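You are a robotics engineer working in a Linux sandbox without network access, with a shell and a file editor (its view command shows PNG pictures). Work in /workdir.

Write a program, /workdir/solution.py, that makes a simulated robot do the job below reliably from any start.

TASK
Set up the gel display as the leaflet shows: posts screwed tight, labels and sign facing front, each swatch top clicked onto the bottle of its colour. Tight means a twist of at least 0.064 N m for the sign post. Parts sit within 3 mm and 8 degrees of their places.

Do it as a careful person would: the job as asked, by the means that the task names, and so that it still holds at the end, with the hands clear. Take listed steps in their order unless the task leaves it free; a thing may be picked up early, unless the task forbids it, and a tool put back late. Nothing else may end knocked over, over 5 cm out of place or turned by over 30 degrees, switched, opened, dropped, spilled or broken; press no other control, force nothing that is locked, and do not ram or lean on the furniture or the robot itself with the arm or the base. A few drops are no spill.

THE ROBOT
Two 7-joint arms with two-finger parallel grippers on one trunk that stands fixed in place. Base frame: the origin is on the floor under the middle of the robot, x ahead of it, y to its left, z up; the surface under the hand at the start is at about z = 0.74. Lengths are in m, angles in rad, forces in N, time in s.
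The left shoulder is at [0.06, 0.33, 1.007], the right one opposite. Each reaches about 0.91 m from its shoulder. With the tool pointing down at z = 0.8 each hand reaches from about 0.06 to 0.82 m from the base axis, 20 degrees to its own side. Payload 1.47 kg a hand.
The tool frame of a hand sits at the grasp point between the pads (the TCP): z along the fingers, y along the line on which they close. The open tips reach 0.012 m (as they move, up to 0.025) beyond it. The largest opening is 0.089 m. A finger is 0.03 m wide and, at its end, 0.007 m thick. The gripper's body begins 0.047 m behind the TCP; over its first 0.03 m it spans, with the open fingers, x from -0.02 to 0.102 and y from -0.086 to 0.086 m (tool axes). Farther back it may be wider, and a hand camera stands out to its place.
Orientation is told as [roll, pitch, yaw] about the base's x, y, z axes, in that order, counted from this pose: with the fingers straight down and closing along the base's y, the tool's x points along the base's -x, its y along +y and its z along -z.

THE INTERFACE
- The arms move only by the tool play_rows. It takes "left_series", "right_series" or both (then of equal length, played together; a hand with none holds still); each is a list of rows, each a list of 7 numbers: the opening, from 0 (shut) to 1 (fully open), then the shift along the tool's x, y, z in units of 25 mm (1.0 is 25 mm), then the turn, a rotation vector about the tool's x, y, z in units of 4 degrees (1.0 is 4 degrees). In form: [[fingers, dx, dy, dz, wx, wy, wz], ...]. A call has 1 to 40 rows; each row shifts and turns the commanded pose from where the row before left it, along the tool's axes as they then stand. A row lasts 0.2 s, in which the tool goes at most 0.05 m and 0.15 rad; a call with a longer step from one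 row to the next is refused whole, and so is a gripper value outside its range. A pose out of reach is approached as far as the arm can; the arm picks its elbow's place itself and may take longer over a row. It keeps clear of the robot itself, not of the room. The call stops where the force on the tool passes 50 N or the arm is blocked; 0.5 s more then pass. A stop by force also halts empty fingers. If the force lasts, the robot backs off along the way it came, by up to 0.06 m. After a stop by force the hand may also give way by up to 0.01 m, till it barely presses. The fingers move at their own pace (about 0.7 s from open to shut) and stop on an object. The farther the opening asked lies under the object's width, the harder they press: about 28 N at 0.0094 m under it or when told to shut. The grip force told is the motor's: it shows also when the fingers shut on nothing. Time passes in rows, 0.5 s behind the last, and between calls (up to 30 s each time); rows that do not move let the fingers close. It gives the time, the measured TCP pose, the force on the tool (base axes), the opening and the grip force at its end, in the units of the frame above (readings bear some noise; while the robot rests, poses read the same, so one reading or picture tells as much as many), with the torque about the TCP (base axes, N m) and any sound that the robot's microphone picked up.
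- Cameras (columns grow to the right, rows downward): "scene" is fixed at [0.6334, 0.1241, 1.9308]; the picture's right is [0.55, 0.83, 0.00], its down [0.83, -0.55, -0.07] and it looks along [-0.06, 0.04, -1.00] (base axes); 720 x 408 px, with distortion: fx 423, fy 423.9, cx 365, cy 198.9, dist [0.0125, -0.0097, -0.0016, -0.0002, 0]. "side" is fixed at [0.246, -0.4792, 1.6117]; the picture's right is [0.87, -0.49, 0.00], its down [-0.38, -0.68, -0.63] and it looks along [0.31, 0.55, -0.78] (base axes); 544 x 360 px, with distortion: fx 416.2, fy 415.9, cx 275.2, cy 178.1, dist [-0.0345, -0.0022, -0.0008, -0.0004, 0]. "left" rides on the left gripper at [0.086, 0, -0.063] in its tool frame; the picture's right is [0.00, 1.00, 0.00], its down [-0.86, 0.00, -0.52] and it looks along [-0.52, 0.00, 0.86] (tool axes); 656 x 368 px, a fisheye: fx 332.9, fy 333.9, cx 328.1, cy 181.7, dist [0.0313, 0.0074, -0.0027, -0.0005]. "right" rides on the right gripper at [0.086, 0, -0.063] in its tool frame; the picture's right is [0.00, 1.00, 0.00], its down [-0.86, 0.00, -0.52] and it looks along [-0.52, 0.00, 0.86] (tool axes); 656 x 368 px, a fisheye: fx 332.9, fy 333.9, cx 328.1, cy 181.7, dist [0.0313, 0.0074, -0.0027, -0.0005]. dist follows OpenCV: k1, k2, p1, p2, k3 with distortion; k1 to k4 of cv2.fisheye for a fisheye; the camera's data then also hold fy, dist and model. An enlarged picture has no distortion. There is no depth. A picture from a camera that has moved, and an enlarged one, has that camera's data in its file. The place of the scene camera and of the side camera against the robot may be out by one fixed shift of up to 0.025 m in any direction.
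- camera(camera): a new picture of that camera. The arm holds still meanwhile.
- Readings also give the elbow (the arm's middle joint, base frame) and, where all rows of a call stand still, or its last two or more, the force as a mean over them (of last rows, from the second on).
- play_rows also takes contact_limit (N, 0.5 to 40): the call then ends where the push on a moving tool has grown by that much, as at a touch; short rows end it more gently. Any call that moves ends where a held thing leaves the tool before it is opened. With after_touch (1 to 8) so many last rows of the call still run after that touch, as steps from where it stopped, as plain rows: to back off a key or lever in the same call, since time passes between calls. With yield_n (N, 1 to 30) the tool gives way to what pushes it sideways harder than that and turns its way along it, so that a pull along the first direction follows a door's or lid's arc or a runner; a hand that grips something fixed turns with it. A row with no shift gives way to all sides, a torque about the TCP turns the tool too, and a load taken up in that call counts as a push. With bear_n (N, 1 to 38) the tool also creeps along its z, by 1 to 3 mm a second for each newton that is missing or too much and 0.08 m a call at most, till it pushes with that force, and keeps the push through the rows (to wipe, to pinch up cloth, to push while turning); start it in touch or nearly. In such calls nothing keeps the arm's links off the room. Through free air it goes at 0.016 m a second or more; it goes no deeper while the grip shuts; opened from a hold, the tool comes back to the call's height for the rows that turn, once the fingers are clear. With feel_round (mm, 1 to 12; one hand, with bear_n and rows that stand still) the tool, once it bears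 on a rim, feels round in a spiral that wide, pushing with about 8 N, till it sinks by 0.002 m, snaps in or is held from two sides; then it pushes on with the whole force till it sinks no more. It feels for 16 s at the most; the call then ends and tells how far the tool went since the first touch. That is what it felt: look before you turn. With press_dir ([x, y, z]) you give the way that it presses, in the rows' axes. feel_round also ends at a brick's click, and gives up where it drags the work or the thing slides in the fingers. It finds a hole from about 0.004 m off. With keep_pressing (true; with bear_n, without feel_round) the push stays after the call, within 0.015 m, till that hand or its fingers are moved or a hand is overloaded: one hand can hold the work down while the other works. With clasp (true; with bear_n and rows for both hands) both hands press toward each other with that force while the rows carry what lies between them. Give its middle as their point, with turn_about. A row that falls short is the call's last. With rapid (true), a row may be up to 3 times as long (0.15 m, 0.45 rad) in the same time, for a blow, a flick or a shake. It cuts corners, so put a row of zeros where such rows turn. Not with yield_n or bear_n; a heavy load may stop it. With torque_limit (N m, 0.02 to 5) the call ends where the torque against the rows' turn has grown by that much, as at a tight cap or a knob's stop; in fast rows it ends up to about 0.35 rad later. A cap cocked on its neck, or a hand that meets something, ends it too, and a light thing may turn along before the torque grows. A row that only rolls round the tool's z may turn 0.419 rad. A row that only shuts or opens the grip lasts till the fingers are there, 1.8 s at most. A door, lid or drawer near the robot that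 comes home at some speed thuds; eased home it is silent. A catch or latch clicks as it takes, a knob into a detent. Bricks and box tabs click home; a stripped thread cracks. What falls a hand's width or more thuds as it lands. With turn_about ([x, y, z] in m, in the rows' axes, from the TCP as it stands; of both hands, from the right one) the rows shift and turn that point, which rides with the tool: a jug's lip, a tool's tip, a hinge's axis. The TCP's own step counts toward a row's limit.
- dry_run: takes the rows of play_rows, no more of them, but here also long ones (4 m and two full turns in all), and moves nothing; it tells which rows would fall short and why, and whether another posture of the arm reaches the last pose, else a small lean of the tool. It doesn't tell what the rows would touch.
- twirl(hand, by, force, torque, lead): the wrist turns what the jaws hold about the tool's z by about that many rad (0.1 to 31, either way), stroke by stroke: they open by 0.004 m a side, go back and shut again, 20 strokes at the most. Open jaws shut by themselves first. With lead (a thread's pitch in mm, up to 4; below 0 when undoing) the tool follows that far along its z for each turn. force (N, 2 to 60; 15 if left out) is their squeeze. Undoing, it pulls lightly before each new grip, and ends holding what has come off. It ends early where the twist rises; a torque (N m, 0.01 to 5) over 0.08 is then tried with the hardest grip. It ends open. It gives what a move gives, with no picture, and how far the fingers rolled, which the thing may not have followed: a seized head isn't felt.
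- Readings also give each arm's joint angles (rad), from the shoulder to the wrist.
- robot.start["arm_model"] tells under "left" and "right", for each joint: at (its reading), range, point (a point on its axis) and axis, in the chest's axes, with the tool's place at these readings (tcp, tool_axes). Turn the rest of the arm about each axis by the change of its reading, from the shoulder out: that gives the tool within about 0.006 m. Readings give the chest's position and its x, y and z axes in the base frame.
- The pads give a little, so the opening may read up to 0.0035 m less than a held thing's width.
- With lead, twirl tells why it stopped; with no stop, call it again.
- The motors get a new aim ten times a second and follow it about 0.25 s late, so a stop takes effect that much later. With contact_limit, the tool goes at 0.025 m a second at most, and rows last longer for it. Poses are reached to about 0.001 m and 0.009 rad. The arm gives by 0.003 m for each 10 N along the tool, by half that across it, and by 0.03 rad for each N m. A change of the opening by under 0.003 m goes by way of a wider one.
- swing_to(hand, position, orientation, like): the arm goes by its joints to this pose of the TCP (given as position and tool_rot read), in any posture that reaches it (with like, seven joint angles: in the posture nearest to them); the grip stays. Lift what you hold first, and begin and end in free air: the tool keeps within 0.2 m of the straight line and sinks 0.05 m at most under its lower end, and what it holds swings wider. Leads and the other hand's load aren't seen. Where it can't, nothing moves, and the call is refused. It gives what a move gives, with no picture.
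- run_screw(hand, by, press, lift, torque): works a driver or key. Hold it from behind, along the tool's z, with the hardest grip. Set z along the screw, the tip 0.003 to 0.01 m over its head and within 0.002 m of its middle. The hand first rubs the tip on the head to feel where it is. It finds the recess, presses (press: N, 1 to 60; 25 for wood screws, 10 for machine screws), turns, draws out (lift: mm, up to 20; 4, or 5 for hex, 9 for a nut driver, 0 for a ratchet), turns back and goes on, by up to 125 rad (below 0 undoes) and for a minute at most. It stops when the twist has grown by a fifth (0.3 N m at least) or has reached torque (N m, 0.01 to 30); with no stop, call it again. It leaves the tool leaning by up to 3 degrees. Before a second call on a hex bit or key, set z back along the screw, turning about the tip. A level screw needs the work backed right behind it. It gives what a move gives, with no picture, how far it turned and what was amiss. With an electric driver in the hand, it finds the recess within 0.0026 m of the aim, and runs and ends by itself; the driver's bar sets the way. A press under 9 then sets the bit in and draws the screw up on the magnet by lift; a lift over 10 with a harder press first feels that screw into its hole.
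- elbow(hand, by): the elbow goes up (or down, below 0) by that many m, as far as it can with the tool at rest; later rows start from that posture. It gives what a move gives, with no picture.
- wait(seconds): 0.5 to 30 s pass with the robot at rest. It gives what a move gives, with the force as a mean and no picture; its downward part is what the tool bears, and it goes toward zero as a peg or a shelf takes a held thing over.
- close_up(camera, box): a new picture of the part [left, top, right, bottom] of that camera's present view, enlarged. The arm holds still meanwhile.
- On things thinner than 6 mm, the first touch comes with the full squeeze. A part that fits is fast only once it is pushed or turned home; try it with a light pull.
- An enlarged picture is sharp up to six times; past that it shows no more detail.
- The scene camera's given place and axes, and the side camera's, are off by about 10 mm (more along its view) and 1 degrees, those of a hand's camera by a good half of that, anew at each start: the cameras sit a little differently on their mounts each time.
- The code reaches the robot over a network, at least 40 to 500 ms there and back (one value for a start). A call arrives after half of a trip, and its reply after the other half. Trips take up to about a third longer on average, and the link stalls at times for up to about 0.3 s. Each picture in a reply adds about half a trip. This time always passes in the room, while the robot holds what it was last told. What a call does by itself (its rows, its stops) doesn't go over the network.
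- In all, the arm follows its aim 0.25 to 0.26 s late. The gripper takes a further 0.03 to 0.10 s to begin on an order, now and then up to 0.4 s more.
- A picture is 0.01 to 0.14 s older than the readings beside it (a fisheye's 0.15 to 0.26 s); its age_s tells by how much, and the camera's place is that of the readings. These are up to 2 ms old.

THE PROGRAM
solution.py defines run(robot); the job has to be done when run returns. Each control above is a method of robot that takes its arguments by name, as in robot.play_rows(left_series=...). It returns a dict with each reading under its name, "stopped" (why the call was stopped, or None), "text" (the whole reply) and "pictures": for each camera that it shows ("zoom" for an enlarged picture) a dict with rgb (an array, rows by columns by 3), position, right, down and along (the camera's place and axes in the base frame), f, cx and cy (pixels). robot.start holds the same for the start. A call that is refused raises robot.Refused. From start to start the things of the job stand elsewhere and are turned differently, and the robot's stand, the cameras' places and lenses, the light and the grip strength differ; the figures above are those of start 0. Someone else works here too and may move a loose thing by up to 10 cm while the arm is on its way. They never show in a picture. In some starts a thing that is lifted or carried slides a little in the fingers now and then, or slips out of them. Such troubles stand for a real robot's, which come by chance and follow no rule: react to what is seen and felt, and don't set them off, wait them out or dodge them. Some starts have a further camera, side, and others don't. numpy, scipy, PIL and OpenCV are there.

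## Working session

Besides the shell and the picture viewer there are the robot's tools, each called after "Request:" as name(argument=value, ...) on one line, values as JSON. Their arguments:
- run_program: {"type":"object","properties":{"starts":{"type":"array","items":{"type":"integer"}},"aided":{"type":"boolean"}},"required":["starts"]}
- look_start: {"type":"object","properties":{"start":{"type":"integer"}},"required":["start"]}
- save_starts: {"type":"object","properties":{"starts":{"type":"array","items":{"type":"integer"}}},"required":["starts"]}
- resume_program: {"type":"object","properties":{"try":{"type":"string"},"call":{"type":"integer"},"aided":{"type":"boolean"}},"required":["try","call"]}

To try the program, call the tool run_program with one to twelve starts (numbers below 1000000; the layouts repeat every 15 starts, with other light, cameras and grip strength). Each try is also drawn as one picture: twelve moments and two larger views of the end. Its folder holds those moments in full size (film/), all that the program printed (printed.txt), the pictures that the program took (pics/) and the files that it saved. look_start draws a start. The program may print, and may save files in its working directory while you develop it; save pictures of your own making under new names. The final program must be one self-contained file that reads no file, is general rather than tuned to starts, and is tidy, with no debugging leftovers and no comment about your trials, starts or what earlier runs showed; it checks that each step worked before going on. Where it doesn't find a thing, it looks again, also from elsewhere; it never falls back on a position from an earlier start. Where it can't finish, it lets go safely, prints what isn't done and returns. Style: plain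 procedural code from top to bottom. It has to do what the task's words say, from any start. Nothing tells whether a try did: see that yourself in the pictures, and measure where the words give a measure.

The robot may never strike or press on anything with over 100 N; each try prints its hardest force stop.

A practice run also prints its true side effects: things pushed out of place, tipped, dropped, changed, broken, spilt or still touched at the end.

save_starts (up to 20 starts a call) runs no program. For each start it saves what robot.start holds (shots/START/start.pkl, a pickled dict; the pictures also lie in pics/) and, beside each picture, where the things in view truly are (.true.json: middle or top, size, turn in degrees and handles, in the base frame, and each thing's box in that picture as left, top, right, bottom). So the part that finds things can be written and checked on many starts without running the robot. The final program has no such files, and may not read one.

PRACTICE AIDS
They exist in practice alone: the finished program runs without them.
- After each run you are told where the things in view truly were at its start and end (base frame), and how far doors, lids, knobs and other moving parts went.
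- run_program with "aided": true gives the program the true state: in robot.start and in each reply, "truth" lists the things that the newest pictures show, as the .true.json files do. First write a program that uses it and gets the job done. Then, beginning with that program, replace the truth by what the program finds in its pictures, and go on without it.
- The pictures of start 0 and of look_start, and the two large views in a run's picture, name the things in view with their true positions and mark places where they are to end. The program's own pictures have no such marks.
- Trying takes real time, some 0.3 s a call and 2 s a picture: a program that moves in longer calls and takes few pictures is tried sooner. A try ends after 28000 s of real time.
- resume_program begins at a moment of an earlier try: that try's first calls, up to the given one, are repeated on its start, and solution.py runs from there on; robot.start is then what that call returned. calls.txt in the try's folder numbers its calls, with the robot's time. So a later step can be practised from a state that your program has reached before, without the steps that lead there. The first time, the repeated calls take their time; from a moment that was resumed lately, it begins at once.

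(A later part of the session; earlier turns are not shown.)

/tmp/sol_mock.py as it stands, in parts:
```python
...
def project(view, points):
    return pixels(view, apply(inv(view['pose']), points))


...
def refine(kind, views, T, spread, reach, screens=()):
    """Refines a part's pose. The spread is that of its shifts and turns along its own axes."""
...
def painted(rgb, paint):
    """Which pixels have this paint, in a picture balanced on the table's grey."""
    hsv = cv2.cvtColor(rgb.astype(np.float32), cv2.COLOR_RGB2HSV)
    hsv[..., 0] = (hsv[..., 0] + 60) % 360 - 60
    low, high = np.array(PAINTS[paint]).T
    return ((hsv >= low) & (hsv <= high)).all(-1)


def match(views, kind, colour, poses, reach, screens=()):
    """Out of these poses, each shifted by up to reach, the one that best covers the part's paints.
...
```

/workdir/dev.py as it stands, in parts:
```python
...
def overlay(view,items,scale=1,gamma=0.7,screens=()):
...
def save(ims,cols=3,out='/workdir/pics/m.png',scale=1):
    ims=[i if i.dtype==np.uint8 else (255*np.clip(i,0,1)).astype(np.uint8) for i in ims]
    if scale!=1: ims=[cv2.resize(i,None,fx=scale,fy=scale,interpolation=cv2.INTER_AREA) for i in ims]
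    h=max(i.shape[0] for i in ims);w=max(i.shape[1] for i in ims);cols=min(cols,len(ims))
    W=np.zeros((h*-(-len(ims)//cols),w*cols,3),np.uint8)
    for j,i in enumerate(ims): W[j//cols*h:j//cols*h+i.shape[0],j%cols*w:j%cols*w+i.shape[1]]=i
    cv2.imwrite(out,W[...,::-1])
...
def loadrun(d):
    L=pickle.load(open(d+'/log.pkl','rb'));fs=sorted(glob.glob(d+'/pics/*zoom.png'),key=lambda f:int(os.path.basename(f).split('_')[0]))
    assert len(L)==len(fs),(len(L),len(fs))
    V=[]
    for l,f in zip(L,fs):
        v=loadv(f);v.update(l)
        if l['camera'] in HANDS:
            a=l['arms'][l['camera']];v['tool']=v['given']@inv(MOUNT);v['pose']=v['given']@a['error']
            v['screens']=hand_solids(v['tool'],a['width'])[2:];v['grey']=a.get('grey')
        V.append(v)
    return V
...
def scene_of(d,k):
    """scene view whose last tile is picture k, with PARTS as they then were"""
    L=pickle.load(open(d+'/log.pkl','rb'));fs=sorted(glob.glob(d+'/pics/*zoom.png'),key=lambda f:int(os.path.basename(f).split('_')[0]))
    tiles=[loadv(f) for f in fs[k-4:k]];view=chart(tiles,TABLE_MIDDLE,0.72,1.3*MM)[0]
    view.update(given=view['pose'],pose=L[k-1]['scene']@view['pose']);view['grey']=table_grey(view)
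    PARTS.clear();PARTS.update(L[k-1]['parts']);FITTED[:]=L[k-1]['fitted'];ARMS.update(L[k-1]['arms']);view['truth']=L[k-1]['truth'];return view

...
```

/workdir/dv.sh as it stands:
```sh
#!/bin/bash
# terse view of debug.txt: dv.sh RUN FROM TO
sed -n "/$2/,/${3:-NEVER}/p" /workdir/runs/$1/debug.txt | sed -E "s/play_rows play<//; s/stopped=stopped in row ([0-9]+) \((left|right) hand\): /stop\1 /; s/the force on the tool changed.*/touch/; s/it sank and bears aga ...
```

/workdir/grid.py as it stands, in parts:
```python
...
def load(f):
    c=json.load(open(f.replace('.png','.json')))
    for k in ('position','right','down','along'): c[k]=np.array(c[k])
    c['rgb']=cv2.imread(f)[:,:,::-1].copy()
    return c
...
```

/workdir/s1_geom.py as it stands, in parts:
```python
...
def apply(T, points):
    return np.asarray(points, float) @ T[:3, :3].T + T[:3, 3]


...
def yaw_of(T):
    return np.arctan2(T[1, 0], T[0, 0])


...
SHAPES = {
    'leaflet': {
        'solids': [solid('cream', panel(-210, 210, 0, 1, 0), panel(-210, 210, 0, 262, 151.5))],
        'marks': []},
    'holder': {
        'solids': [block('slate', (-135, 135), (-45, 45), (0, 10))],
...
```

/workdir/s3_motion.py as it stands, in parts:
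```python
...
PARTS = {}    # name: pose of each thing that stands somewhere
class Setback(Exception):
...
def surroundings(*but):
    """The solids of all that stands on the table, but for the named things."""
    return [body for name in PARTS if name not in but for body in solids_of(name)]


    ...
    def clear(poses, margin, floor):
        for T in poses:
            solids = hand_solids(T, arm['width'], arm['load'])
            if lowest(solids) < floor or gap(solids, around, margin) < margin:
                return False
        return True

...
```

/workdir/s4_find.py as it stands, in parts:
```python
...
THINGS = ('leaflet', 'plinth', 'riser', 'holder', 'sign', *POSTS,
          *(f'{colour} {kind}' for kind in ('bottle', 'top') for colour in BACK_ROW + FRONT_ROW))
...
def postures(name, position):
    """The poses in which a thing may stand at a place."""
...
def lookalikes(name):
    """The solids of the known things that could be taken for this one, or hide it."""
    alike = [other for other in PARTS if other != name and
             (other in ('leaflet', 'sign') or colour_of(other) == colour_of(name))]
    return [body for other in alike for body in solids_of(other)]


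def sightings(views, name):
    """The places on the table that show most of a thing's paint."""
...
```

Request:
run_program(starts=[3,5,6,9,10,12,13,14], aided=true)

```text
start 3: the program ran to its end; ended at 601 s after 165 calls; force stops 0; side effects: none; picture: runs/022_start3/film.png
truly, at the start (base frame, m): display plinth middle [0.598, -0.017, 0.757], turned -22.0 degrees; display sign middle [0.784, -0.295, 0.777], turned -86.0 degrees; display riser middle [0.869, 0.248, 0.761], turned 15.0 degrees; red gel bottle middle [0.671, 0.324, 0.776], turned -94.0 degrees; orange gel bottle middle [0.5, 0.239, 0.776], turned -69.0 degrees; yellow gel bottle middle [0.704, 0.162, 0.776], turned -63.0 degrees; green gel bottle middle [0.742, 0.368, 0.776], turned -112.0 degrees; teal gel bottle middle [0.646, 0.14, 0.776], turned -101.0 degrees; blue gel bottle middle [0.65, 0.246, 0.776], turned -97.0 degrees; purple gel bottle middle [0.576, 0.313, 0.776], turned -102.0 degrees; pink gel bottle middle [0.654, 0.406, 0.776], turned -120.0 degrees; sign post middle [0.725, -0.254, 0.829], turned -86.0 degrees; sign post middle [0.731, -0.344, 0.829], turned -86.0 degrees; red swatch top middle [0.52, -0.313, 0.758], turned -117.0 degrees; orange swatch top middle [0.551, -0.377, 0.758], turned -27.0 degrees; yellow swatch top middle [0.549, -0.185, 0.758], turned -58.0 degrees
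truly, at the end (base frame, m): display plinth middle [0.498, -0.012, 0.757], turned -22.0 degrees; display sign middle [0.784, -0.295, 0.777], turned -86.0 degrees; display riser middle [0.938, 0.314, 0.761], turned 15.0 degrees; red gel bottle middle [0.671, 0.324, 0.776], turned -94.0 degrees; orange gel bottle middle [0.5, 0.239, 0.776], turned -69.0 degrees; yellow gel bottle middle [0.704, 0.162, 0.776], turned -63.0 degrees; green gel bottle middle [0.742, 0.368, 0.776], turned -112.0 degrees; teal gel bottle middle [0.646, 0.14, 0.776], turned -101.0 degrees; blue gel bottle middle [0.65, 0.246, 0.776], turned -97.0 degrees; purple gel bottle middle [0.576, 0.313, 0.776], turned -102.0 degrees; pink gel bottle middle [0.654, 0.406, 0.776], turned -120.0 degrees; sign post middle [0.623, 0.004, 0.842], turned -58.0 degrees; sign post middle [0.418, 0.085, 0.842], turned -18.0 degrees; red swatch top middle [0.52, -0.313, 0.758], turned -117.0 degrees; orange swatch top middle [0.551, -0.377, 0.758], turned -27.0 degrees; yellow swatch top middle [0.549, -0.185, 0.758], turned -58.0 degrees
Setback: the riser has moved
Setback: no grip was found for the riser
Setback: no grip was found for the riser
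Setback: no grip was found for the riser
Not done: riser, red bottle, orange bottle, yellow bottle, green bottle, red top, orange top, yellow top, green top, teal bottle, blue bottle, purple bottle, pink bottle, teal top, blue top, purple top, pink top, sign

start 5: the program ran to its end; ended at 531 s after 164 calls; force stops 0; side effects: none; picture: runs/022_start5/film.png
truly, at the start (base frame, m): display plinth middle [0.658, 0.062, 0.757], turned -170.0 degrees; display sign middle [0.818, -0.32, 0.777], turned -90.0 degrees; display riser middle [0.857, 0.375, 0.761], turned -84.0 degrees; red gel bottle middle [0.716, 0.377, 0.776], turned -88.0 degrees; orange gel bottle middle [0.555, 0.273, 0.776], turned -106.0 degrees; yellow gel bottle middle [0.713, 0.195, 0.776], turned -80.0 degrees; green gel bottle middle [0.55, 0.45, 0.776], turned -95.0 degrees; teal gel bottle middle [0.563, 0.219, 0.776], turned -101.0 degrees; blue gel bottle middle [0.765, 0.207, 0.776], turned -75.0 degrees; purple gel bottle middle [0.638, 0.412, 0.776], turned -38.0 degrees; pink gel bottle middle [0.773, 0.391, 0.776], turned -83.0 degrees; sign post middle [0.763, -0.274, 0.829], turned -90.0 degrees; sign post middle [0.762, -0.364, 0.829], turned -90.0 degrees; red swatch top middle [0.524, -0.162, 0.758], turned -91.0 degrees; orange swatch top middle [0.64, -0.278, 0.758], turned -129.0 degrees; yellow swatch top middle [0.716, -0.103, 0.758], turned -120.0 degrees
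truly, at the end (base frame, m): display plinth middle [0.491, 0.019, 0.757], turned 179.0 degrees; display sign middle [0.818, -0.32, 0.777], turned -90.0 degrees; display riser middle [0.857, 0.375, 0.761], turned -84.0 degrees; red gel bottle middle [0.716, 0.377, 0.776], turned -88.0 degrees; orange gel bottle middle [0.555, 0.273, 0.776], turned -106.0 degrees; yellow gel bottle middle [0.713, 0.195, 0.776], turned -80.0 degrees; green gel bottle middle [0.55, 0.45, 0.776], turned -95.0 degrees; teal gel bottle middle [0.563, 0.219, 0.776], turned -101.0 degrees; blue gel bottle middle [0.765, 0.207, 0.776], turned -75.0 degrees; purple gel bottle middle [0.638, 0.412, 0.776], turned -38.0 degrees; pink gel bottle middle [0.773, 0.391, 0.776], turned -83.0 degrees; sign post middle [0.433, -0.289, 0.819], turned -91.0 degrees; sign post middle [0.6, -0.044, 0.845], turned -39.0 degrees; red swatch top middle [0.524, -0.162, 0.758], turned -91.0 degrees; orange swatch top middle [0.64, -0.278, 0.758], turned -129.0 degrees; yellow swatch top middle [0.716, -0.103, 0.758], turned -120.0 degrees
Setback: the first post does not stand in its place
Setback: no free way for the right hand
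Setback: no free way for the right hand
Setback: no free way for the right hand
Not done: first post, second post, riser, red bottle, orange bottle, yellow bottle, green bottle, red top, orange top, yellow top, green top, teal bottle, blue bottle, purple bottle, pink bottle, teal top, blue top, purple top, pink top, sign

start 6: the program ran to its end; ended at 1526 s after 533 calls; force stops 0; side effects: none; picture: runs/022_start6/film.png
truly, at the start (base frame, m): display plinth middle [0.616, 0.059, 0.757], turned -3.0 degrees; display sign middle [0.827, -0.197, 0.777], turned -80.0 degrees; display riser middle [0.782, 0.348, 0.761], turned -96.0 degrees; red gel bottle middle [0.694, 0.389, 0.776], turned -64.0 degrees; orange gel bottle middle [0.591, 0.289, 0.776], turned 167.0 degrees; yellow gel bottle middle [0.681, 0.238, 0.776], turned -94.0 degrees; green gel bottle middle [0.705, 0.505, 0.776], turned 69.0 degrees; teal gel bottle middle [0.625, 0.214, 0.776], turned -72.0 degrees; blue gel bottle middle [0.702, 0.299, 0.776], turned -122.0 degrees; purple gel bottle middle [0.53, 0.341, 0.776], turned -61.0 degrees; pink gel bottle middle [0.616, 0.413, 0.776], turned 46.0 degrees; sign post middle [0.764, -0.162, 0.829], turned -80.0 degrees; sign post middle [0.779, -0.25, 0.829], turned -80.0 degrees; red swatch top middle [0.515, -0.249, 0.758], turned -85.0 degrees; orange swatch top middle [0.588, -0.38, 0.758], turned -91.0 degrees; yellow swatch top middle [0.636, -0.058, 0.758], turned -176.0 degrees
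truly, at the end (base frame, m): display plinth middle [0.495, -0.017, 0.757], turned 24.0 degrees; display sign middle [0.827, -0.197, 0.777], turned -80.0 degrees; display riser middle [0.488, -0.001, 0.783], turned -156.0 degrees; red gel bottle middle [0.403, -0.039, 0.832], turned 24.0 degrees; orange gel bottle middle [0.459, -0.014, 0.832], turned 24.0 degrees; yellow gel bottle middle [0.517, 0.011, 0.832], turned 24.0 degrees; green gel bottle middle [0.574, 0.036, 0.832], turned 23.0 degrees; teal gel bottle middle [0.429, -0.098, 0.79], turned 19.0 degrees; blue gel bottle middle [0.485, -0.072, 0.79], turned 26.0 degrees; purple gel bottle middle [0.542, -0.046, 0.79], turned 25.0 degrees; pink gel bottle middle [0.599, -0.021, 0.79], turned 24.0 degrees; sign post middle [0.37, -0.007, 0.842], turned -55.0 degrees; sign post middle [0.571, 0.083, 0.842], turned -56.0 degrees; red swatch top middle [0.403, -0.039, 0.876], turned 24.0 degrees; orange swatch top middle [0.459, -0.014, 0.876], turned 25.0 degrees; yellow swatch top middle [0.517, 0.011, 0.876], turned 25.0 degrees
Setback: the right hand was stopped: stopped in row 7 (right hand): the held thing left the tool; t
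Setback: the blue top is not where it was seen
Setback: the blue top is not where it was seen
Setback: the blue top is not where it was seen
Setback: the blue top is not where it was seen
Not done: blue top, purple top, pink top, sign

start 9: the program ran to its end; ended at 381 s after 114 calls; force stops 0; side effects: none; picture: runs/022_start9/film.png
truly, at the start (base frame, m): display plinth middle [0.556, 0.031, 0.757], turned -5.0 degrees; display sign middle [0.801, -0.329, 0.777], turned -102.0 degrees; display riser middle [0.859, 0.427, 0.761], turned -81.0 degrees; red gel bottle middle [0.712, 0.351, 0.776], turned -77.0 degrees; orange gel bottle middle [0.528, 0.292, 0.776], turned -142.0 degrees; yellow gel bottle middle [0.759, 0.132, 0.776], turned -116.0 degrees; green gel bottle middle [0.512, 0.421, 0.776], turned -122.0 degrees; teal gel bottle middle [0.612, 0.26, 0.776], turned -47.0 degrees; blue gel bottle middle [0.734, 0.294, 0.776], turned -109.0 degrees; purple gel bottle middle [0.586, 0.358, 0.776], turned -125.0 degrees; pink gel bottle middle [0.585, 0.42, 0.776], turned -72.0 degrees; sign post middle [0.756, -0.273, 0.829], turned -102.0 degrees; sign post middle [0.737, -0.361, 0.829], turned -102.0 degrees; red swatch top middle [0.571, -0.277, 0.758], turned -66.0 degrees; orange swatch top middle [0.647, -0.368, 0.758], turned 22.0 degrees; yellow swatch top middle [0.723, -0.129, 0.758], turned -102.0 degrees
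truly, at the end (base frame, m): display plinth middle [0.556, 0.031, 0.757], turned -5.0 degrees; display sign middle [0.801, -0.329, 0.777], turned -102.0 degrees; display riser middle [0.859, 0.427, 0.761], turned -81.0 degrees; red gel bottle middle [0.712, 0.351, 0.776], turned -77.0 degrees; orange gel bottle middle [0.528, 0.292, 0.776], turned -142.0 degrees; yellow gel bottle middle [0.759, 0.132, 0.776], turned -116.0 degrees; green gel bottle middle [0.512, 0.421, 0.776], turned -122.0 degrees; teal gel bottle middle [0.612, 0.26, 0.776], turned -47.0 degrees; blue gel bottle middle [0.734, 0.294, 0.776], turned -109.0 degrees; purple gel bottle middle [0.586, 0.358, 0.776], turned -125.0 degrees; pink gel bottle middle [0.585, 0.42, 0.776], turned -72.0 degrees; sign post middle [0.756, -0.273, 0.829], turned -102.0 degrees; sign post middle [0.737, -0.361, 0.829], turned -102.0 degrees; red swatch top middle [0.571, -0.277, 0.758], turned -66.0 degrees; orange swatch top middle [0.647, -0.368, 0.758], turned 22.0 degrees; yellow swatch top middle [0.723, -0.129, 0.758], turned -102.0 degrees
Setback: the peg was missed
Setback: the peg was missed
Setback: the peg was missed
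Setback: the peg was missed
Not done: first post, second post, riser, red bottle, orange bottle, yellow bottle, green bottle, red top, orange top, yellow top, green top, teal bottle, blue bottle, purple bottle, pink bottle, teal top, blue top, purple top, pink top, sign

start 10: the program ran to its end; ended at 1989 s after 617 calls; force stops 0; side effects: none; picture: runs/022_start10/film.png
truly, at the start (base frame, m): display plinth middle [0.499, 0.145, 0.757], turned -22.0 degrees; display sign middle [0.819, -0.136, 0.777], turned -84.0 degrees; display riser middle [0.858, 0.525, 0.761], turned 27.0 degrees; red gel bottle middle [0.768, 0.374, 0.776], turned -46.0 degrees; orange gel bottle middle [0.534, 0.386, 0.776], turned -39.0 degrees; yellow gel bottle middle [0.685, 0.304, 0.776], turned 80.0 degrees; green gel bottle middle [0.559, 0.52, 0.776], turned -123.0 degrees; teal gel bottle middle [0.6, 0.31, 0.776], turned -70.0 degrees; blue gel bottle middle [0.664, 0.368, 0.776], turned -113.0 degrees; purple gel bottle middle [0.498, 0.456, 0.776], turned -74.0 degrees; pink gel bottle middle [0.576, 0.459, 0.776], turned -124.0 degrees; sign post middle [0.759, -0.097, 0.829], turned -84.0 degrees; sign post middle [0.768, -0.187, 0.829], turned -84.0 degrees; red swatch top middle [0.487, -0.139, 0.758], turned -108.0 degrees; orange swatch top middle [0.704, -0.263, 0.758], turned -96.0 degrees; yellow swatch top middle [0.556, -0.089, 0.758], turned -103.0 degrees
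truly, at the end (base frame, m): display plinth middle [0.44, 0.06, 0.757], turned -52.0 degrees; display sign middle [0.488, 0.097, 0.94], turned -52.0 degrees; display riser middle [0.454, 0.072, 0.783], turned -52.0 degrees; red gel bottle middle [0.396, 0.144, 0.832], turned -52.0 degrees; orange gel bottle middle [0.434, 0.096, 0.832], turned -51.0 degrees; yellow gel bottle middle [0.473, 0.047, 0.832], turned -49.0 degrees; green gel bottle middle [0.512, -0.002, 0.832], turned -52.0 degrees; teal gel bottle middle [0.345, 0.104, 0.79], turned -53.0 degrees; blue gel bottle middle [0.384, 0.055, 0.79], turned -49.0 degrees; purple gel bottle middle [0.423, 0.006, 0.79], turned -52.0 degrees; pink gel bottle middle [0.461, -0.042, 0.79], turned -52.0 degrees; sign post middle [0.556, 0.012, 0.842], turned -42.0 degrees; sign post middle [0.419, 0.184, 0.842], turned -41.0 degrees; red swatch top middle [0.396, 0.144, 0.876], turned -52.0 degrees; orange swatch top middle [0.434, 0.096, 0.876], turned -50.0 degrees; yellow swatch top middle [0.473, 0.047, 0.876], turned -51.0 degrees
Setback: the yellow top is not where it was seen
Setback: the right hand was stopped: stopped in row 12 (right hand): the held thing left the tool; 
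The display is set up.

start 12: the program ran to its end; ended at 1548 s after 551 calls; force stops 0; side effects: none; picture: runs/022_start12/film.png
truly, at the start (base frame, m): display plinth middle [0.517, 0.016, 0.757], turned -6.0 degrees; display sign middle [0.797, -0.217, 0.777], turned -91.0 degrees; display riser middle [0.769, 0.326, 0.761], turned -83.0 degrees; red gel bottle middle [0.68, 0.373, 0.776], turned 64.0 degrees; orange gel bottle middle [0.498, 0.242, 0.776], turned 146.0 degrees; yellow gel bottle middle [0.817, 0.146, 0.776], turned -50.0 degrees; green gel bottle middle [0.608, 0.467, 0.776], turned -57.0 degrees; teal gel bottle middle [0.639, 0.202, 0.776], turned -62.0 degrees; blue gel bottle middle [0.613, 0.274, 0.776], turned -94.0 degrees; purple gel bottle middle [0.676, 0.265, 0.776], turned -80.0 degrees; pink gel bottle middle [0.619, 0.387, 0.776], turned -79.0 degrees; sign post middle [0.741, -0.171, 0.829], turned -91.0 degrees; sign post middle [0.74, -0.261, 0.829], turned -91.0 degrees; red swatch top middle [0.492, -0.289, 0.758], turned -84.0 degrees; orange swatch top middle [0.665, -0.397, 0.758], turned -60.0 degrees; yellow swatch top middle [0.639, -0.115, 0.758], turned -81.0 degrees
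truly, at the end (base frame, m): display plinth middle [0.469, 0.007, 0.757], turned -4.0 degrees; display sign middle [0.473, 0.068, 0.94], turned -4.0 degrees; display riser middle [0.47, 0.025, 0.783], turned -4.0 degrees; red gel bottle middle [0.377, 0.03, 0.832], turned -6.0 degrees; orange gel bottle middle [0.438, 0.026, 0.832], turned -3.0 degrees; yellow gel bottle middle [0.5, 0.023, 0.832], turned -4.0 degrees; green gel bottle middle [0.563, 0.019, 0.832], turned 2.0 degrees; teal gel bottle middle [0.373, -0.033, 0.79], turned -4.0 degrees; blue gel bottle middle [0.435, -0.037, 0.79], turned -3.0 degrees; purple gel bottle middle [0.496, -0.041, 0.79], turned -4.0 degrees; pink gel bottle middle [0.559, -0.045, 0.79], turned -1.0 degrees; sign post middle [0.583, 0.061, 0.842], turned -50.0 degrees; sign post middle [0.364, 0.075, 0.842], turned -46.0 degrees; red swatch top middle [0.377, 0.03, 0.876], turned -3.0 degrees; orange swatch top middle [0.438, 0.026, 0.876], turned -1.0 degrees; yellow swatch top middle [0.5, 0.023, 0.876], turned -4.0 degrees
The display is set up.

start 13: the program ran to its end; ended at 1584 s after 537 calls; force stops 0; side effects: none; picture: runs/022_start13/film.png
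truly, at the start (base frame, m): display plinth middle [0.491, 0.022, 0.757], turned -172.0 degrees; display sign middle [0.795, -0.212, 0.777], turned -91.0 degrees; display riser middle [0.905, 0.254, 0.761], turned -1.0 degrees; red gel bottle middle [0.747, 0.378, 0.776], turned -72.0 degrees; orange gel bottle middle [0.528, 0.246, 0.776], turned -92.0 degrees; yellow gel bottle middle [0.705, 0.085, 0.776], turned 97.0 degrees; green gel bottle middle [0.548, 0.451, 0.776], turned 26.0 degrees; teal gel bottle middle [0.686, 0.186, 0.776], turned -65.0 degrees; blue gel bottle middle [0.697, 0.253, 0.776], turned -67.0 degrees; purple gel bottle middle [0.589, 0.312, 0.776], turned -95.0 degrees; pink gel bottle middle [0.581, 0.382, 0.776], turned -74.0 degrees; sign post middle [0.74, -0.166, 0.829], turned -91.0 degrees; sign post middle [0.739, -0.256, 0.829], turned -91.0 degrees; red swatch top middle [0.517, -0.264, 0.758], turned 30.0 degrees; orange swatch top middle [0.753, -0.388, 0.758], turned -74.0 degrees; yellow swatch top middle [0.623, -0.113, 0.758], turned -163.0 degrees
truly, at the end (base frame, m): display plinth middle [0.491, 0.022, 0.757], turned -172.0 degrees; display sign middle [0.499, -0.038, 0.94], turned -172.0 degrees; display riser middle [0.493, 0.004, 0.783], turned 9.0 degrees; red gel bottle middle [0.584, 0.019, 0.832], turned -171.0 degrees; orange gel bottle middle [0.523, 0.009, 0.832], turned -171.0 degrees; yellow gel bottle middle [0.462, -0.001, 0.832], turned -170.0 degrees; green gel bottle middle [0.401, -0.011, 0.832], turned -170.0 degrees; teal gel bottle middle [0.577, 0.082, 0.79], turned -172.0 degrees; blue gel bottle middle [0.515, 0.073, 0.79], turned -170.0 degrees; purple gel bottle middle [0.453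, 0.063, 0.79], turned -172.0 degrees; pink gel bottle middle [0.391, 0.054, 0.79], turned -171.0 degrees; sign post middle [0.391, -0.054, 0.842], turned -81.0 degrees; sign post middle [0.608, -0.022, 0.842], turned -80.0 degrees; red swatch top middle [0.584, 0.019, 0.876], turned -173.0 degrees; orange swatch top middle [0.523, 0.009, 0.876], turned -173.0 degrees; yellow swatch top middle [0.462, -0.001, 0.876], turned -173.0 degrees
The display is set up.

start 14: the program ran to its end; ended at 1826 s after 582 calls; force stops 0; side effects: none; picture: runs/022_start14/film.png
truly, at the start (base frame, m): display plinth middle [0.612, 0.106, 0.757], turned -170.0 degrees; display sign middle [0.788, -0.196, 0.777], turned -91.0 degrees; display riser middle [0.838, 0.358, 0.761], turned 86.0 degrees; red gel bottle middle [0.752, 0.484, 0.776], turned -116.0 degrees; orange gel bottle middle [0.568, 0.42, 0.776], turned -86.0 degrees; yellow gel bottle middle [0.684, 0.245, 0.776], turned -100.0 degrees; green gel bottle middle [0.501, 0.485, 0.776], turned -109.0 degrees; teal gel bottle middle [0.573, 0.31, 0.776], turned -85.0 degrees; blue gel bottle middle [0.735, 0.321, 0.776], turned -76.0 degrees; purple gel bottle middle [0.647, 0.406, 0.776], turned -154.0 degrees; pink gel bottle middle [0.646, 0.523, 0.776], turned -116.0 degrees; sign post middle [0.733, -0.15, 0.829], turned -91.0 degrees; sign post middle [0.732, -0.24, 0.829], turned -91.0 degrees; red swatch top middle [0.512, -0.19, 0.758], turned 35.0 degrees; orange swatch top middle [0.676, -0.274, 0.758], turned -82.0 degrees; yellow swatch top middle [0.658, -0.05, 0.758], turned -102.0 degrees
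truly, at the end (base frame, m): display plinth middle [0.467, 0.034, 0.757], turned -169.0 degrees; display sign middle [0.478, -0.025, 0.94], turned -169.0 degrees; display riser middle [0.47, 0.016, 0.783], turned 11.0 degrees; red gel bottle middle [0.562, 0.035, 0.832], turned -168.0 degrees; orange gel bottle middle [0.5, 0.023, 0.832], turned -169.0 degrees; yellow gel bottle middle [0.44, 0.01, 0.832], turned -169.0 degrees; green gel bottle middle [0.379, -0.003, 0.832], turned -168.0 degrees; teal gel bottle middle [0.549, 0.096, 0.79], turned -169.0 degrees; blue gel bottle middle [0.488, 0.085, 0.79], turned -168.0 degrees; purple gel bottle middle [0.428, 0.074, 0.79], turned -169.0 degrees; pink gel bottle middle [0.366, 0.062, 0.79], turned -169.0 degrees; sign post middle [0.371, -0.047, 0.842], turned -79.0 degrees; sign post middle [0.587, -0.004, 0.842], turned -69.0 degrees; red swatch top middle [0.562, 0.035, 0.876], turned -171.0 degrees; orange swatch top middle [0.5, 0.023, 0.876], turned -169.0 degrees; yellow swatch top middle [0.44, 0.01, 0.876], turned -171.0 degrees
Setback: the orange top is not where it was seen
The display is set up.
```

```bash
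cd /workdir; ./dv.sh 022_start9 'calibrated right' | head -24; echo; ./dv.sh 022_start5 'INSTALL first post' | head -60
```

```text
 33 112.0 calibrated right (556.4 31.4 740.0 y174.9 l0.0) true (556 31 740 y-5 l0)
 33 112.0 align tie_scene pic15 share 0.96 p [ 0.1 -0.1 0.4 -4.2 0.1 0.1]
 33 112.0 found missing ['sign'] (556.4 31.4 740.0 y174.9 l0.0)
 37 136.2 found missing ['sign'] (556.4 31.4 740.0 y174.9 l0.0)
 38 138.3 elbow travel<seek<get_bearings {'by': 0.3} z 1.0377 F [1.0, 0.6, -0.1] w 0.0888 [-0.3 -0.3 0.6 2.2 0.3 1. 0.2]
 40 143.0 found missing ['sign'] (556.4 31.4 740.0 y174.9 l0.0)
 42 149.2 found missing ['sign'] (556.4 31.4 740.0 y174.9 l0.0)
 44 154.3 found missing ['sign'] (556.4 31.4 740.0 y174.9 l0.0)
 46 163.8 elbow travel<seek<get_bearings {'by': 0.3} z 1.0235 F [-0.3, 0.6, -0.3] w 0.0889 [-0.6 -0.7 -0.2 2.5 -0.2 1.4 0.2]
 48 170.3 found missing [] (556.4 31.4 740.0 y174.9 l0.0)
 48 170.3 PULL (556.4 31.4 740.0 y174.9 l0.0) (490.1 26.0 740.0 y156.8 l0.0)
 49 178.7 close_on left plinth cost 0 roll 0.61
 52 189.5 refine close_on plinth pic21 share 0.75 d [-0.5 0.5 0. ] 0.3
 53 193.2 close_on<pull cl5 z 0.7914 F [-0.3, -0.2, -0.3] w 0.0297
 54 194.7 width 0.0001 err [ 0. -0.5 1.2] lag [-0.3 -0.5 0.3] [ 0.1 -0.4 -1. ]
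 54 194.7 SETBACK the peg was missed pull<bring_plinth<work
 64 210.2 refine survey plinth pic25 share 0.96 d [ 0.5 -0.4 0. ] 0.3
 64 210.2 found missing ['sign'] (556.0 31.8 740.0 y174.5 l0.0)
 66 225.9 found missing [] (556.0 31.8 740.0 y174.5 l0.0)
 66 225.9 PULL (556.0 31.8 740.0 y174.5 l0.0) (490.4 26.3 740.0 y156.4 l0.0)
 67 236.2 close_on left plinth cost 0 roll 0.62
 70 246.5 refine close_on plinth pic27 share 0.74 d [-0. 0.1 0. ] 0.0
 71 250.3 close_on<pull cl5 z 0.7915 F [1.0, -0.3, 0.1] w 0.0299
 72 251.9 width 0.0 err [0.2 0.4 1.1] lag [ 0.5 0.1 -0.7] [ 0.2 -0.4 -1.7]

 53 204.9 INSTALL first post
 55 212.2 refine inspect post pic22 share 0.99 d [-0.8 0.5 0. ] 0.0
 55 212.2 refine inspect post pic22 share 0.99 d [ 3.2 -5.3 0. ] 0.0
 55 212.2 refine inspect post pic22 share 0.99 d [-4.7 6.3 0. ] 0.0
 55 212.2 refine inspect post pic22 share 0.99 d [-0. 0. 0.] 0.0
 55 212.2 inspected first post (761.2 -363.5 750.0 y0.0 l0.0) true (762 -364 750 y-90 l0)
 55 212.2 close_on right first post cost 10 roll 0.22
 58 222.4 refine close_on post pic23 share 0.92 d [ 0. -0.2 0. ] 0.0
 59 227.0 close_on<pick_up cl5 z 0.8835 F [1.5, -0.1, 0.2] w 0.0296
 60 228.8 width 0.0139 err [-0.6 0.3 -1. ] lag [ 1.1 -0.3 -0.3] [-0.1 -0.6 0.8]
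 67 249.7 load pic25 share 0.96 d [-0.2 -0.2 0.4] 0.1 off 0.9 21.5 0.2 true-fit [0.6 1.4 0.1]
 67 249.7 refine seat plinth pic25 share 1.00 d [-0.3 -0.1 0. ] 0.1
 69 255.7 lower<seat cl3.0 z 0.9061 F [0.8, -0.1, 0.2] w 0.0139 stop10 touch
 70 263.6 press<seat {'bear_n': 8, 'feel_round': 3} z 0.8991 F [-1.9, -4.9, 3.4] w 0.0139 stop6 sank first touch=[-0.0012, -0.0047, -0.0001]
 71 265.8 press<seat {'bear_n': 10} z 0.8991 F [-4.9, -8.2, 9.3] w 0.0139
 72 267.9 press<seat {'bear_n': 1} z 0.8991 F [-1.1, -5.9, 0.1] w 0.0139
 73 267.9 load pic26 share 0.95 d [-1.2 0.5 -1.4] 0.7 off 4.6 1.1 0.3 true-fit [0.5 0.4 0.6]
 74 270.1 raise_load<seat cl6 z 0.8988 F [1.4, -2.2, 0.4] w 0.0139 stop3 touch
 75 272.3 press<seat {'bear_n': 10} z 0.8991 F [0.1, -2.2, 9.1] w 0.0139
 76 274.5 press<seat {'bear_n': 1} z 0.8989 F [1.4, -1.2, 1.5] w 0.0135
 79 281.0 elbow travel<rest {'by': 0.3} z 0.9732 F [0.5, 1.5, 0.5] w 0.0296 [-1.3 -0.3 1.7 2. 0.4 0.9 2.2]
 82 292.2 refine confirm post pic27 share 0.90 d [-0.9 -4.4 0. ] 0.0
 84 298.0 refine confirm post pic28 share 0.98 d [-1. -4.9 0. ] 0.0
 84 298.0 SETBACK the first post does not stand in its place confirm<work
 91 310.4 refine survey plinth pic32 share 0.99 d [-0.1 -2.6 0. ] 1.1
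 91 310.4 found missing [] (489.7 21.7 740.0 y-179.9 l0.0)
 91 310.4 INSTALL first post
 93 327.7 refine inspect post pic33 share 0.99 d [-0.1 -0.6 0. ] 0.0
 93 327.7 refine inspect post pic33 share 0.99 d [ 3.9 -6.3 0. ] 0.0
 93 327.7 refine inspect post pic33 share 1.00 d [-4.1 5.1 0. ] 0.0
 93 327.7 refine inspect post pic33 share 0.99 d [-0. 0. 0.] 0.0
 93 327.7 inspected first post (761.9 -273.6 750.0 y0.0 l0.0) true (763 -274 750 y-90 l0)
 93 327.7 close_on right first post cost 10 roll 0.08
 96 336.9 refine close_on post pic34 share 0.94 d [ 0.2 -0.1 0. ] 0.0
 97 341.5 close_on<pick_up cl5 z 0.8865 F [0.2, -0.2, 1.2] w 0.03
 98 343.5 width 0.0143 err [ 1.5 -0.1 1.8] lag [-2.8 0.2 2.8] [-1.6 0.3 1.5]
 100 347.7 SETBACK no free way for the right hand route<travel<seat<work
 103 353.9 raise_load<free_hand cl6 z 0.9264 F [-0.4, 0.5, -1.6] w 0.0143
 103 353.9 set_down (430.0 -290.0 740.0 y0.0 l0.0)
 105 359.5 load pic35 share 0.96 d [-0.5 0.1 0.5] 0.2 true-fit [ 0.7 0.2 -0.8]
 107 370.6 lower<set_down cl2.0 z 0.8804 F [0.2, -0.6, -0.3] w 0.0143
 108 372.3 lower<set_down cl2.0 z 0.8769 F [-0.2, -0.2, 0.8] w 0.0143 stop4 touch
 116 384.4 refine survey plinth pic39 share 1.00 d [-0.1 -2.6 0. ] 1.0
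 116 384.4 found missing [] (489.7 21.7 740.0 y-179.9 l0.0)
 116 384.4 INSTALL first post
 117 394.8 elbow travel<look_at<inspect {'by': 0.3} z 1.02 F [0.6, 0.5, -0.2] w 0.0293 [-0.5 -0.7 -0.3 2.5 -0.2 1.4 0.2]
 119 403.4 refine inspect post pic40 share 0.98 d [-0. -0.6 0. ] 0.0
 119 403.4 refine inspect post pic40 share 0.98 d [ 5.3 -5.2 0. ] 0.0
 119 403.4 refine inspect post pic40 share 0.98 d [-5.3 3.9 0. ] 0.0
 119 403.4 refine inspect post pic40 share 0.98 d [ 0. -0. 0.] 0.0
 119 403.4 inspected first post (431.0 -290.6 740.0 y0.0 l0.0) true (432 -291 740 y-90 l0)
 119 403.4 close_on right first post cost 0 roll -0.68
 122 413.2 refine close_on post pic41 share 0.98 d [ 0.7 -0.1 0. ] 0.0
 123 417.8 close_on<pick_up cl5 z 0.8718 F [-0.4, 0.0, -0.5] w 0.0293
 124 419.5 width 0.014 err [-0.7 -0.6 -0.5] lag [ 1. -1.9 0.1] [-0.1 -2.1 0.8]
 126 423.6 SETBACK no free way for the right hand route<travel<seat<work
 129 429.7 raise_load<free_hand cl6 z 0.9131 F [0.2, 0.0, -0.6] w 0.014
 129 429.7 set_down (430.0 -290.0 740.0 y0.0 l0.0)
 131 432.6 load pic42 share 0.98 d [-0.2 0. 0.5] 0.1 true-fit [ 0.5 0.8 -0.5]
 133 443.9 lower<set_down cl2.0 z 0.8719 F [-0.1, 0.3, 0.4] w 0.014
```

```bash
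cd /workdir; head -22 runs/022_start9/debug.txt | cut -c1-150 | grep -v swing; python3 -c "
from dev import *
v=scene_of('runs/022_start9',15-11)
fs=sorted(glob.glob('runs/022_start9/pics/*zoom.png'),key=lambda f:int(os.path.basename(f).split('_')[0]))
a=cv2.resize(v['rgb'][250:950,250:950],(656,656))
save([a,cv2.imread(fs[4])[...,::-1]],2)
"
```

```text
   8   10.4 found missing [] (557.0 35.4 740.0 y-6.0 l0.0)
  10   21.7 found missing [] (554.0 24.4 740.0 y175.3 l0.0)
  10   21.7   align tie_scene pic5 share 0.96 p [ 3.2 -5.8 17.  -6.   0.8 -0.1]
  10   21.7 found missing ['sign'] (554.0 24.4 740.0 y175.3 l0.0)
  20   67.1   align calibrate pic10 share 0.74 p [  1.    3.1 -10.2 -13.1  -2.6  12.   -2.   -7.5 -15.3]
  20   67.1 calibrated left (556.6 31.8 740.0 y174.5 l0.0) true (556 31 740 y-5 l0)
  33  112.0   align calibrate pic15 share 0.77 p [ 1.1 -1.4 -0.3 -0.3  1.1  3.6  0.1  0.4  6.9]
  33  112.0 calibrated right (556.4 31.4 740.0 y174.9 l0.0) true (556 31 740 y-5 l0)
  33  112.0   align tie_scene pic15 share 0.96 p [ 0.1 -0.1  0.4 -4.2  0.1  0.1]
  33  112.0 found missing ['sign'] (556.4 31.4 740.0 y174.9 l0.0)
  37  136.2 found missing ['sign'] (556.4 31.4 740.0 y174.9 l0.0)
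  38  138.3   elbow travel<seek<get_bearings {'by': 0.3} z 1.0377 F [1.0, 0.6, -0.1] w 0.0888 [-0.3 -0.3  0.6  2.2  0.3  1.   0.2]
  40  143.0 found missing ['sign'] (556.4 31.4 740.0 y174.9 l0.0)
  42  149.2 found missing ['sign'] (556.4 31.4 740.0 y174.9 l0.0)
  44  154.3 found missing ['sign'] (556.4 31.4 740.0 y174.9 l0.0)
  46  163.8   elbow travel<seek<get_bearings {'by': 0.3} z 1.0235 F [-0.3, 0.6, -0.3] w 0.0889 [-0.6 -0.7 -0.2  2.5 -0.2  1.4  0.2]
  48  170.3 found missing [] (556.4 31.4 740.0 y174.9 l0.0)
  48  170.3 PULL (556.4 31.4 740.0 y174.9 l0.0) (490.1 26.0 740.0 y156.8 l0.0)
  49  178.7  close_on left plinth cost 0 roll 0.61
  52  189.5   refine close_on plinth pic21 share 0.75 d [-0.5  0.5  0. ] 0.3
```

View /workdir/pics/m.png

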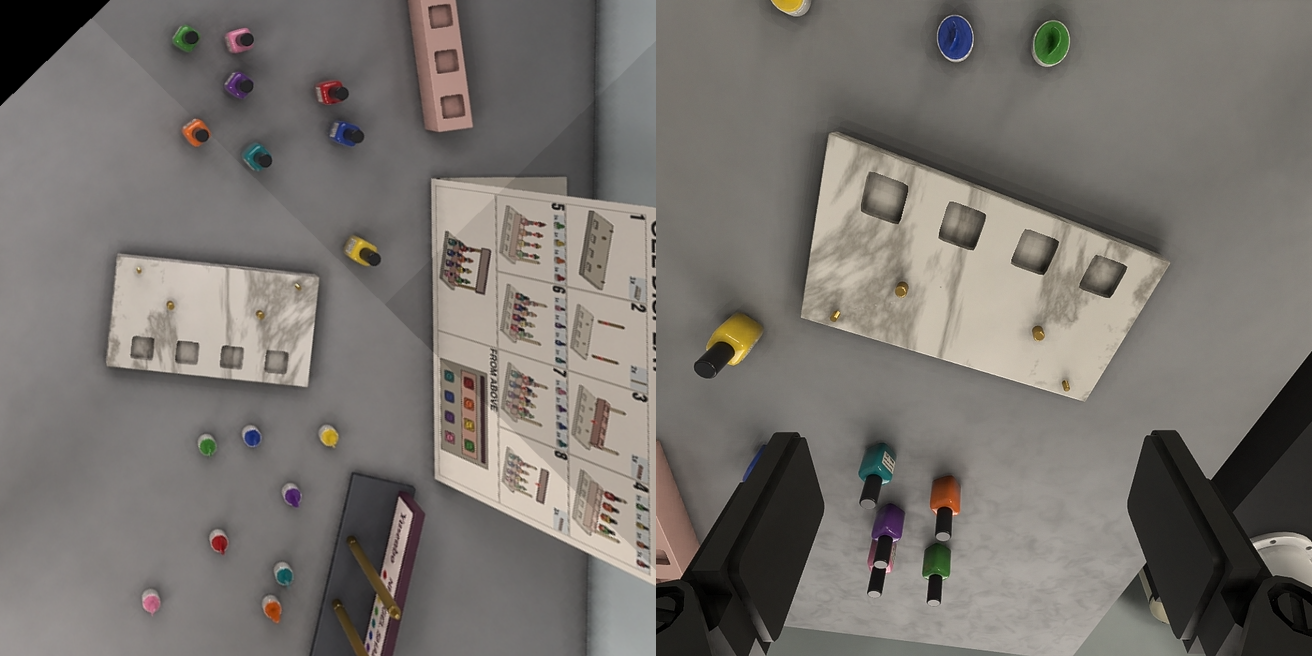

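```bash
cd /workdir; export OMP_NUM_THREADS=1; grep -h "align calibrate" runs/02[12]_*/debug.txt | awk '{printf "%s ", $7}'; echo; grep -h "found missing \['" runs/02[12]_*/debug.txt | cut -c1-60 | sort | uniq -c | head; cat > t25.py <<'E'
from dev import *
d='runs/022_start9'
v=scene_of(d,4); L=pickle.load(open(d+'/log.pkl','rb'))
v['pose']=L[20]['scene']@v['given']; PARTS.clear(); PARTS.update(L[20]['parts'])
t=v['truth']['display sign']; print(t['centre'],t['yaw'], PARTS['sign'][:3,3], np.degrees(yaw_of(PARTS['sign'])))
Tt=PARTS.pop('sign'); 
for n in list(PARTS):
    if THINGS.index(n)>THINGS.index('sign'): PARTS.pop(n)
for place in sightings([v],'sign'):
    for reach in (0.08,0.025):
        T,area,share=match([v],'sign','plum',postures('sign',place),reach,lookalikes('sign')); place=apply(T,SHAPES['sign']['solids'][0]['middle'])
    T2,s2=refine('sign',[v],T,(0.01,0.01,0,0,0,0.05),0.015,surroundings('sign'))
    print(place,np.degrees(yaw_of(T)),area,share,s2,T2[:3,3],np.degrees(yaw_of(T2)))
im=overlay(v,[('sign',T2),('sign',Tt),('holder',PARTS['holder'])])
save([im[650:1000,550:900]],scale=2)
E
python3 t25.py
```

```text
0.98 0.98 0.97 0.99 0.99 0.98 0.95 0.99 0.95 0.98 0.97 0.97 0.99 0.98 0.98 0.98 0.98 0.99 0.98 0.99 0.99 0.97 0.99 0.98 0.97 0.98 0.74 0.77 
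      1   10   21.7 found missing ['sign'] (554.0 24.4 740.0 y175.3 
      1   33  112.0 found missing ['sign'] (556.4 31.4 740.0 y174.9 
      1   37  136.2 found missing ['sign'] (556.4 31.4 740.0 y174.9 
      1   40  143.0 found missing ['sign'] (556.4 31.4 740.0 y174.9 
      1   42  149.2 found missing ['sign'] (556.4 31.4 740.0 y174.9 
      1   44  154.3 found missing ['sign'] (556.4 31.4 740.0 y174.9 
      1   64  210.2 found missing ['sign'] (556.0 31.8 740.0 y174.5 
      1   82  267.3 found missing ['sign'] (555.9 31.9 740.0 y174.5 
      1  100  324.0 found missing ['sign'] (555.9 31.6 740.0 y174.5 
      1  168  617.2 found missing ['riser'] (491.4 -15.7 740.0 y-9.3
[0.801, -0.329, 0.777] -102.0 [ 0.81  -0.334  0.74 ] -106.87764791678397
[0.18  0.437 0.769] 36.0 0.005103 0.3364985163204748 0.07222222222222222 [0.216 0.442 0.74 ] 33.16592708853342
[0.204 0.56  0.769] 40.0 0.005823 0.36044568245125347 0.060109289617486336 [0.198 0.579 0.74 ] 40.11327674629271
[ 0.612 -0.289  0.769] 100.0 -0.0015300000000000001 -0.24566473988439305 0.2558139534883721 [ 0.601 -0.29   0.74 ] 96.93340757856888
[0.192 0.29  0.769] 59.99999999999999 0.004536 0.32748538011695905 0.27071823204419887 [0.209 0.281 0.74 ] 58.37537349940374
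```

```bash
cd /workdir; export OMP_NUM_THREADS=1; cat >> t25.py <<'E'
print(v['grey'])
rgb=v['rgb']/v['grey']; m=painted(rgb,'plum')
a=v['rgb'][650:1000,550:900].copy(); b=a.copy(); b[m[650:1000,550:900]]=(0,1,0)
hsv=cv2.cvtColor(rgb.astype('f4'),cv2.COLOR_RGB2HSV)
uv=project(v,apply(Tt,[(x,0,.0546) for x in np.linspace(-.1,.1,6)])).astype(int)
for u,w in uv: print(hsv[w,u], hsv[w,u+4])
c=v['rgb'].copy(); c[m]=(0,1,0)
save([a,b,cv2.resize(c,(350,350))],scale=1.4)
E
python3 t25.py | tail -7
```

```text
[0.479 0.463 0.456]
[202.011   0.026   1.143] [213.788   0.024   1.143]
[213.102   0.033   1.153] [217.923   0.028   1.144]
[0. 0. 0.] [0. 0. 0.]
[0. 0. 0.] [0. 0. 0.]
[0. 0. 0.] [0. 0. 0.]
[0. 0. 0.] [0. 0. 0.]
```

View /workdir/pics/m.png

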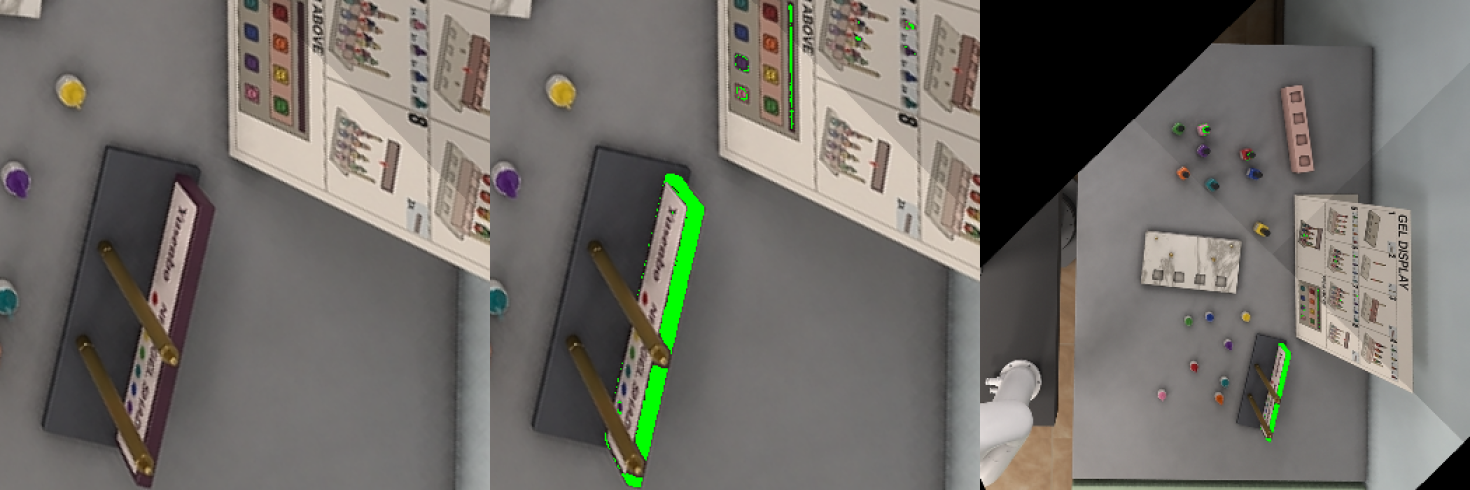

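```bash
cd /workdir; export OMP_NUM_THREADS=1; ./dv.sh 022_start6 'INSTALL blue top' | head -20;  grep -B7 -A12 "held thing left" runs/022_start10/debug.txt | cut -c1-200; python3 - <<'E'
from dev import *
L=pickle.load(open('runs/022_start6/log.pkl','rb'))
print([(k+1,l['camera'],l['chain'][1:3]) for k,l in enumerate(L)][-24:-14])
E
```

```text
 488 1406.0 INSTALL blue top
 491 1417.8 elbow travel<look_at<inspect {'by': 0.3} z 1.0201 F [0.3, 0.5, -1.1] w 0.0335 [-0.6 -0.7 -0.2 2.5 -0.2 1.4 0.2]
 494 1427.9 refine inspect top pic127 share 0.20 d [0.7 6.3 0. ] 0.0
 494 1427.9 SETBACK the blue top is not where it was seen inspect<work
 502 1440.4 refine survey plinth pic131 share 0.96 d [-1.1 -0.8 0. ] 0.1
 502 1440.4 found missing [] (495.3 -17.6 740.0 y24.2 l0.0)
 502 1440.4 INSTALL blue top
 505 1453.6 refine inspect top pic132 share 0.22 d [0.2 4.2 0. ] 0.0
 505 1453.6 SETBACK the blue top is not where it was seen inspect<work
 513 1466.2 refine survey plinth pic136 share 0.96 d [-1.1 -0.8 0. ] 0.1
 513 1466.2 found missing [] (495.3 -17.6 740.0 y24.2 l0.0)
 513 1466.2 INSTALL blue top
 516 1479.3 refine inspect top pic137 share 0.20 d [-2.4 3.6 0. ] 0.0
 516 1479.3 SETBACK the blue top is not where it was seen inspect<work
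 524 1491.9 refine survey plinth pic141 share 0.94 d [-1.1 -0.8 0. ] 0.1
 524 1491.9 found missing [] (495.3 -17.6 740.0 y24.2 l0.0)
 524 1491.9 INSTALL blue top
 527 1504.8 refine inspect top pic142 share 0.48 d [5.5 5. 0. ] 0.0
 530 1515.8 refine inspect top pic143 share 0.24 d [-0.2 -0.2 0. ] 0.0
 530 1515.8 SETBACK the blue top is not where it was seen inspect<work
 344 1176.3   refine inspect top pic96 share 0.69 d [-0.1 -0.2  0. ] 0.0
 344 1176.3   refine inspect top pic96 share 0.95 d [-0.  0.  0.] 0.0
 344 1176.3  inspected yellow top (521.8 -138.1 740.0 y-74.9 l0.0) true (522 -139 740 y-73 l0)
 344 1176.3  close_on right yellow top cost 0 roll 0.13
 347 1184.1   refine close_on top pic97 share 0.87 d [-0.1  0.   0. ] 0.0
 348 1188.2   play_rows play<close_on<pick_up {'contact_limit': 5} z 0.7696 F [-0.2, 0.0, 0.2] w 0.0395
 349 1190.1   width 0.0241 err [0.3 1.2 1.8] lag [-0.3  1.2 -0.4] [ 0.2  0.1 -2. ]
 352 1197.7   play_rows play<move<travel {} z 0.9291 F [0.2, 0.9, -0.1] w 0.0 stopped=stopped in row 12 (right hand): the held thing left the tool; the commanded pose is now th heard=thud
 352 1197.7 SETBACK the right hand was stopped: stopped in row 12 (right hand): the held thing left the tool; the commanded pose is now the measured one move<travel<seat<install<work
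 359 1208.2   refine survey plinth pic101 share 1.00 d [-0.3  1.6  0. ] 0.0
 359 1208.2 found missing [] (439.4 59.2 740.0 y-51.6 l0.0)
 359 1208.2 INSTALL yellow top
 360 1216.3   elbow travel<look_at<inspect {'by': 0.3} z 1.0193 F [0.2, 1.0, -0.2] w 0.0 [-0.5 -0.7 -0.3  2.5 -0.2  1.4  0.2]
 363 1228.3   refine inspect top pic102 share 0.76 d [0.1 0.4 0. ] 0.0
 365 1236.3   refine inspect top pic103 share 0.67 d [-0.3  0.1  0. ] 0.0
 365 1236.3   refine inspect top pic103 share 0.88 d [ 0. -0.  0.] 0.0
 365 1236.3  inspected yellow top (520.8 -138.4 740.0 y-64.6 l0.0) true (521 -139 740 y-64 l0)
 365 1236.3  close_on right yellow top cost 0 roll -0.05
 368 1244.8   refine close_on top pic104 share 0.85 d [-0.   0.3  0. ] 0.0
 369 1248.8   play_rows play<close_on<pick_up {'contact_limit': 5} z 0.7683 F [0.4, -0.1, 0.7] w 0.04
 370 1250.6   width 0.0242 err [-0.5 -0.9  0.4] lag [0.1 0.8 0.2] [-0.9  1.3 -0.2]
[(120, 'left', ['look', 'fit_load']), (121, 'left', ['look', 'confirm']), (122, 'right', ['look', 'look_at']), (123, 'right', ['look', 'look_at']), (124, 'right', ['look', 'close_on']), (125, 'right', ['look', 'fit_load']), (126, 'right', ['look', 'confirm']), (127, 'left', ['look', 'look_at']), (128, 'scene', ['overview', 'survey']), (129, 'scene', ['overview', 'survey'])]
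```

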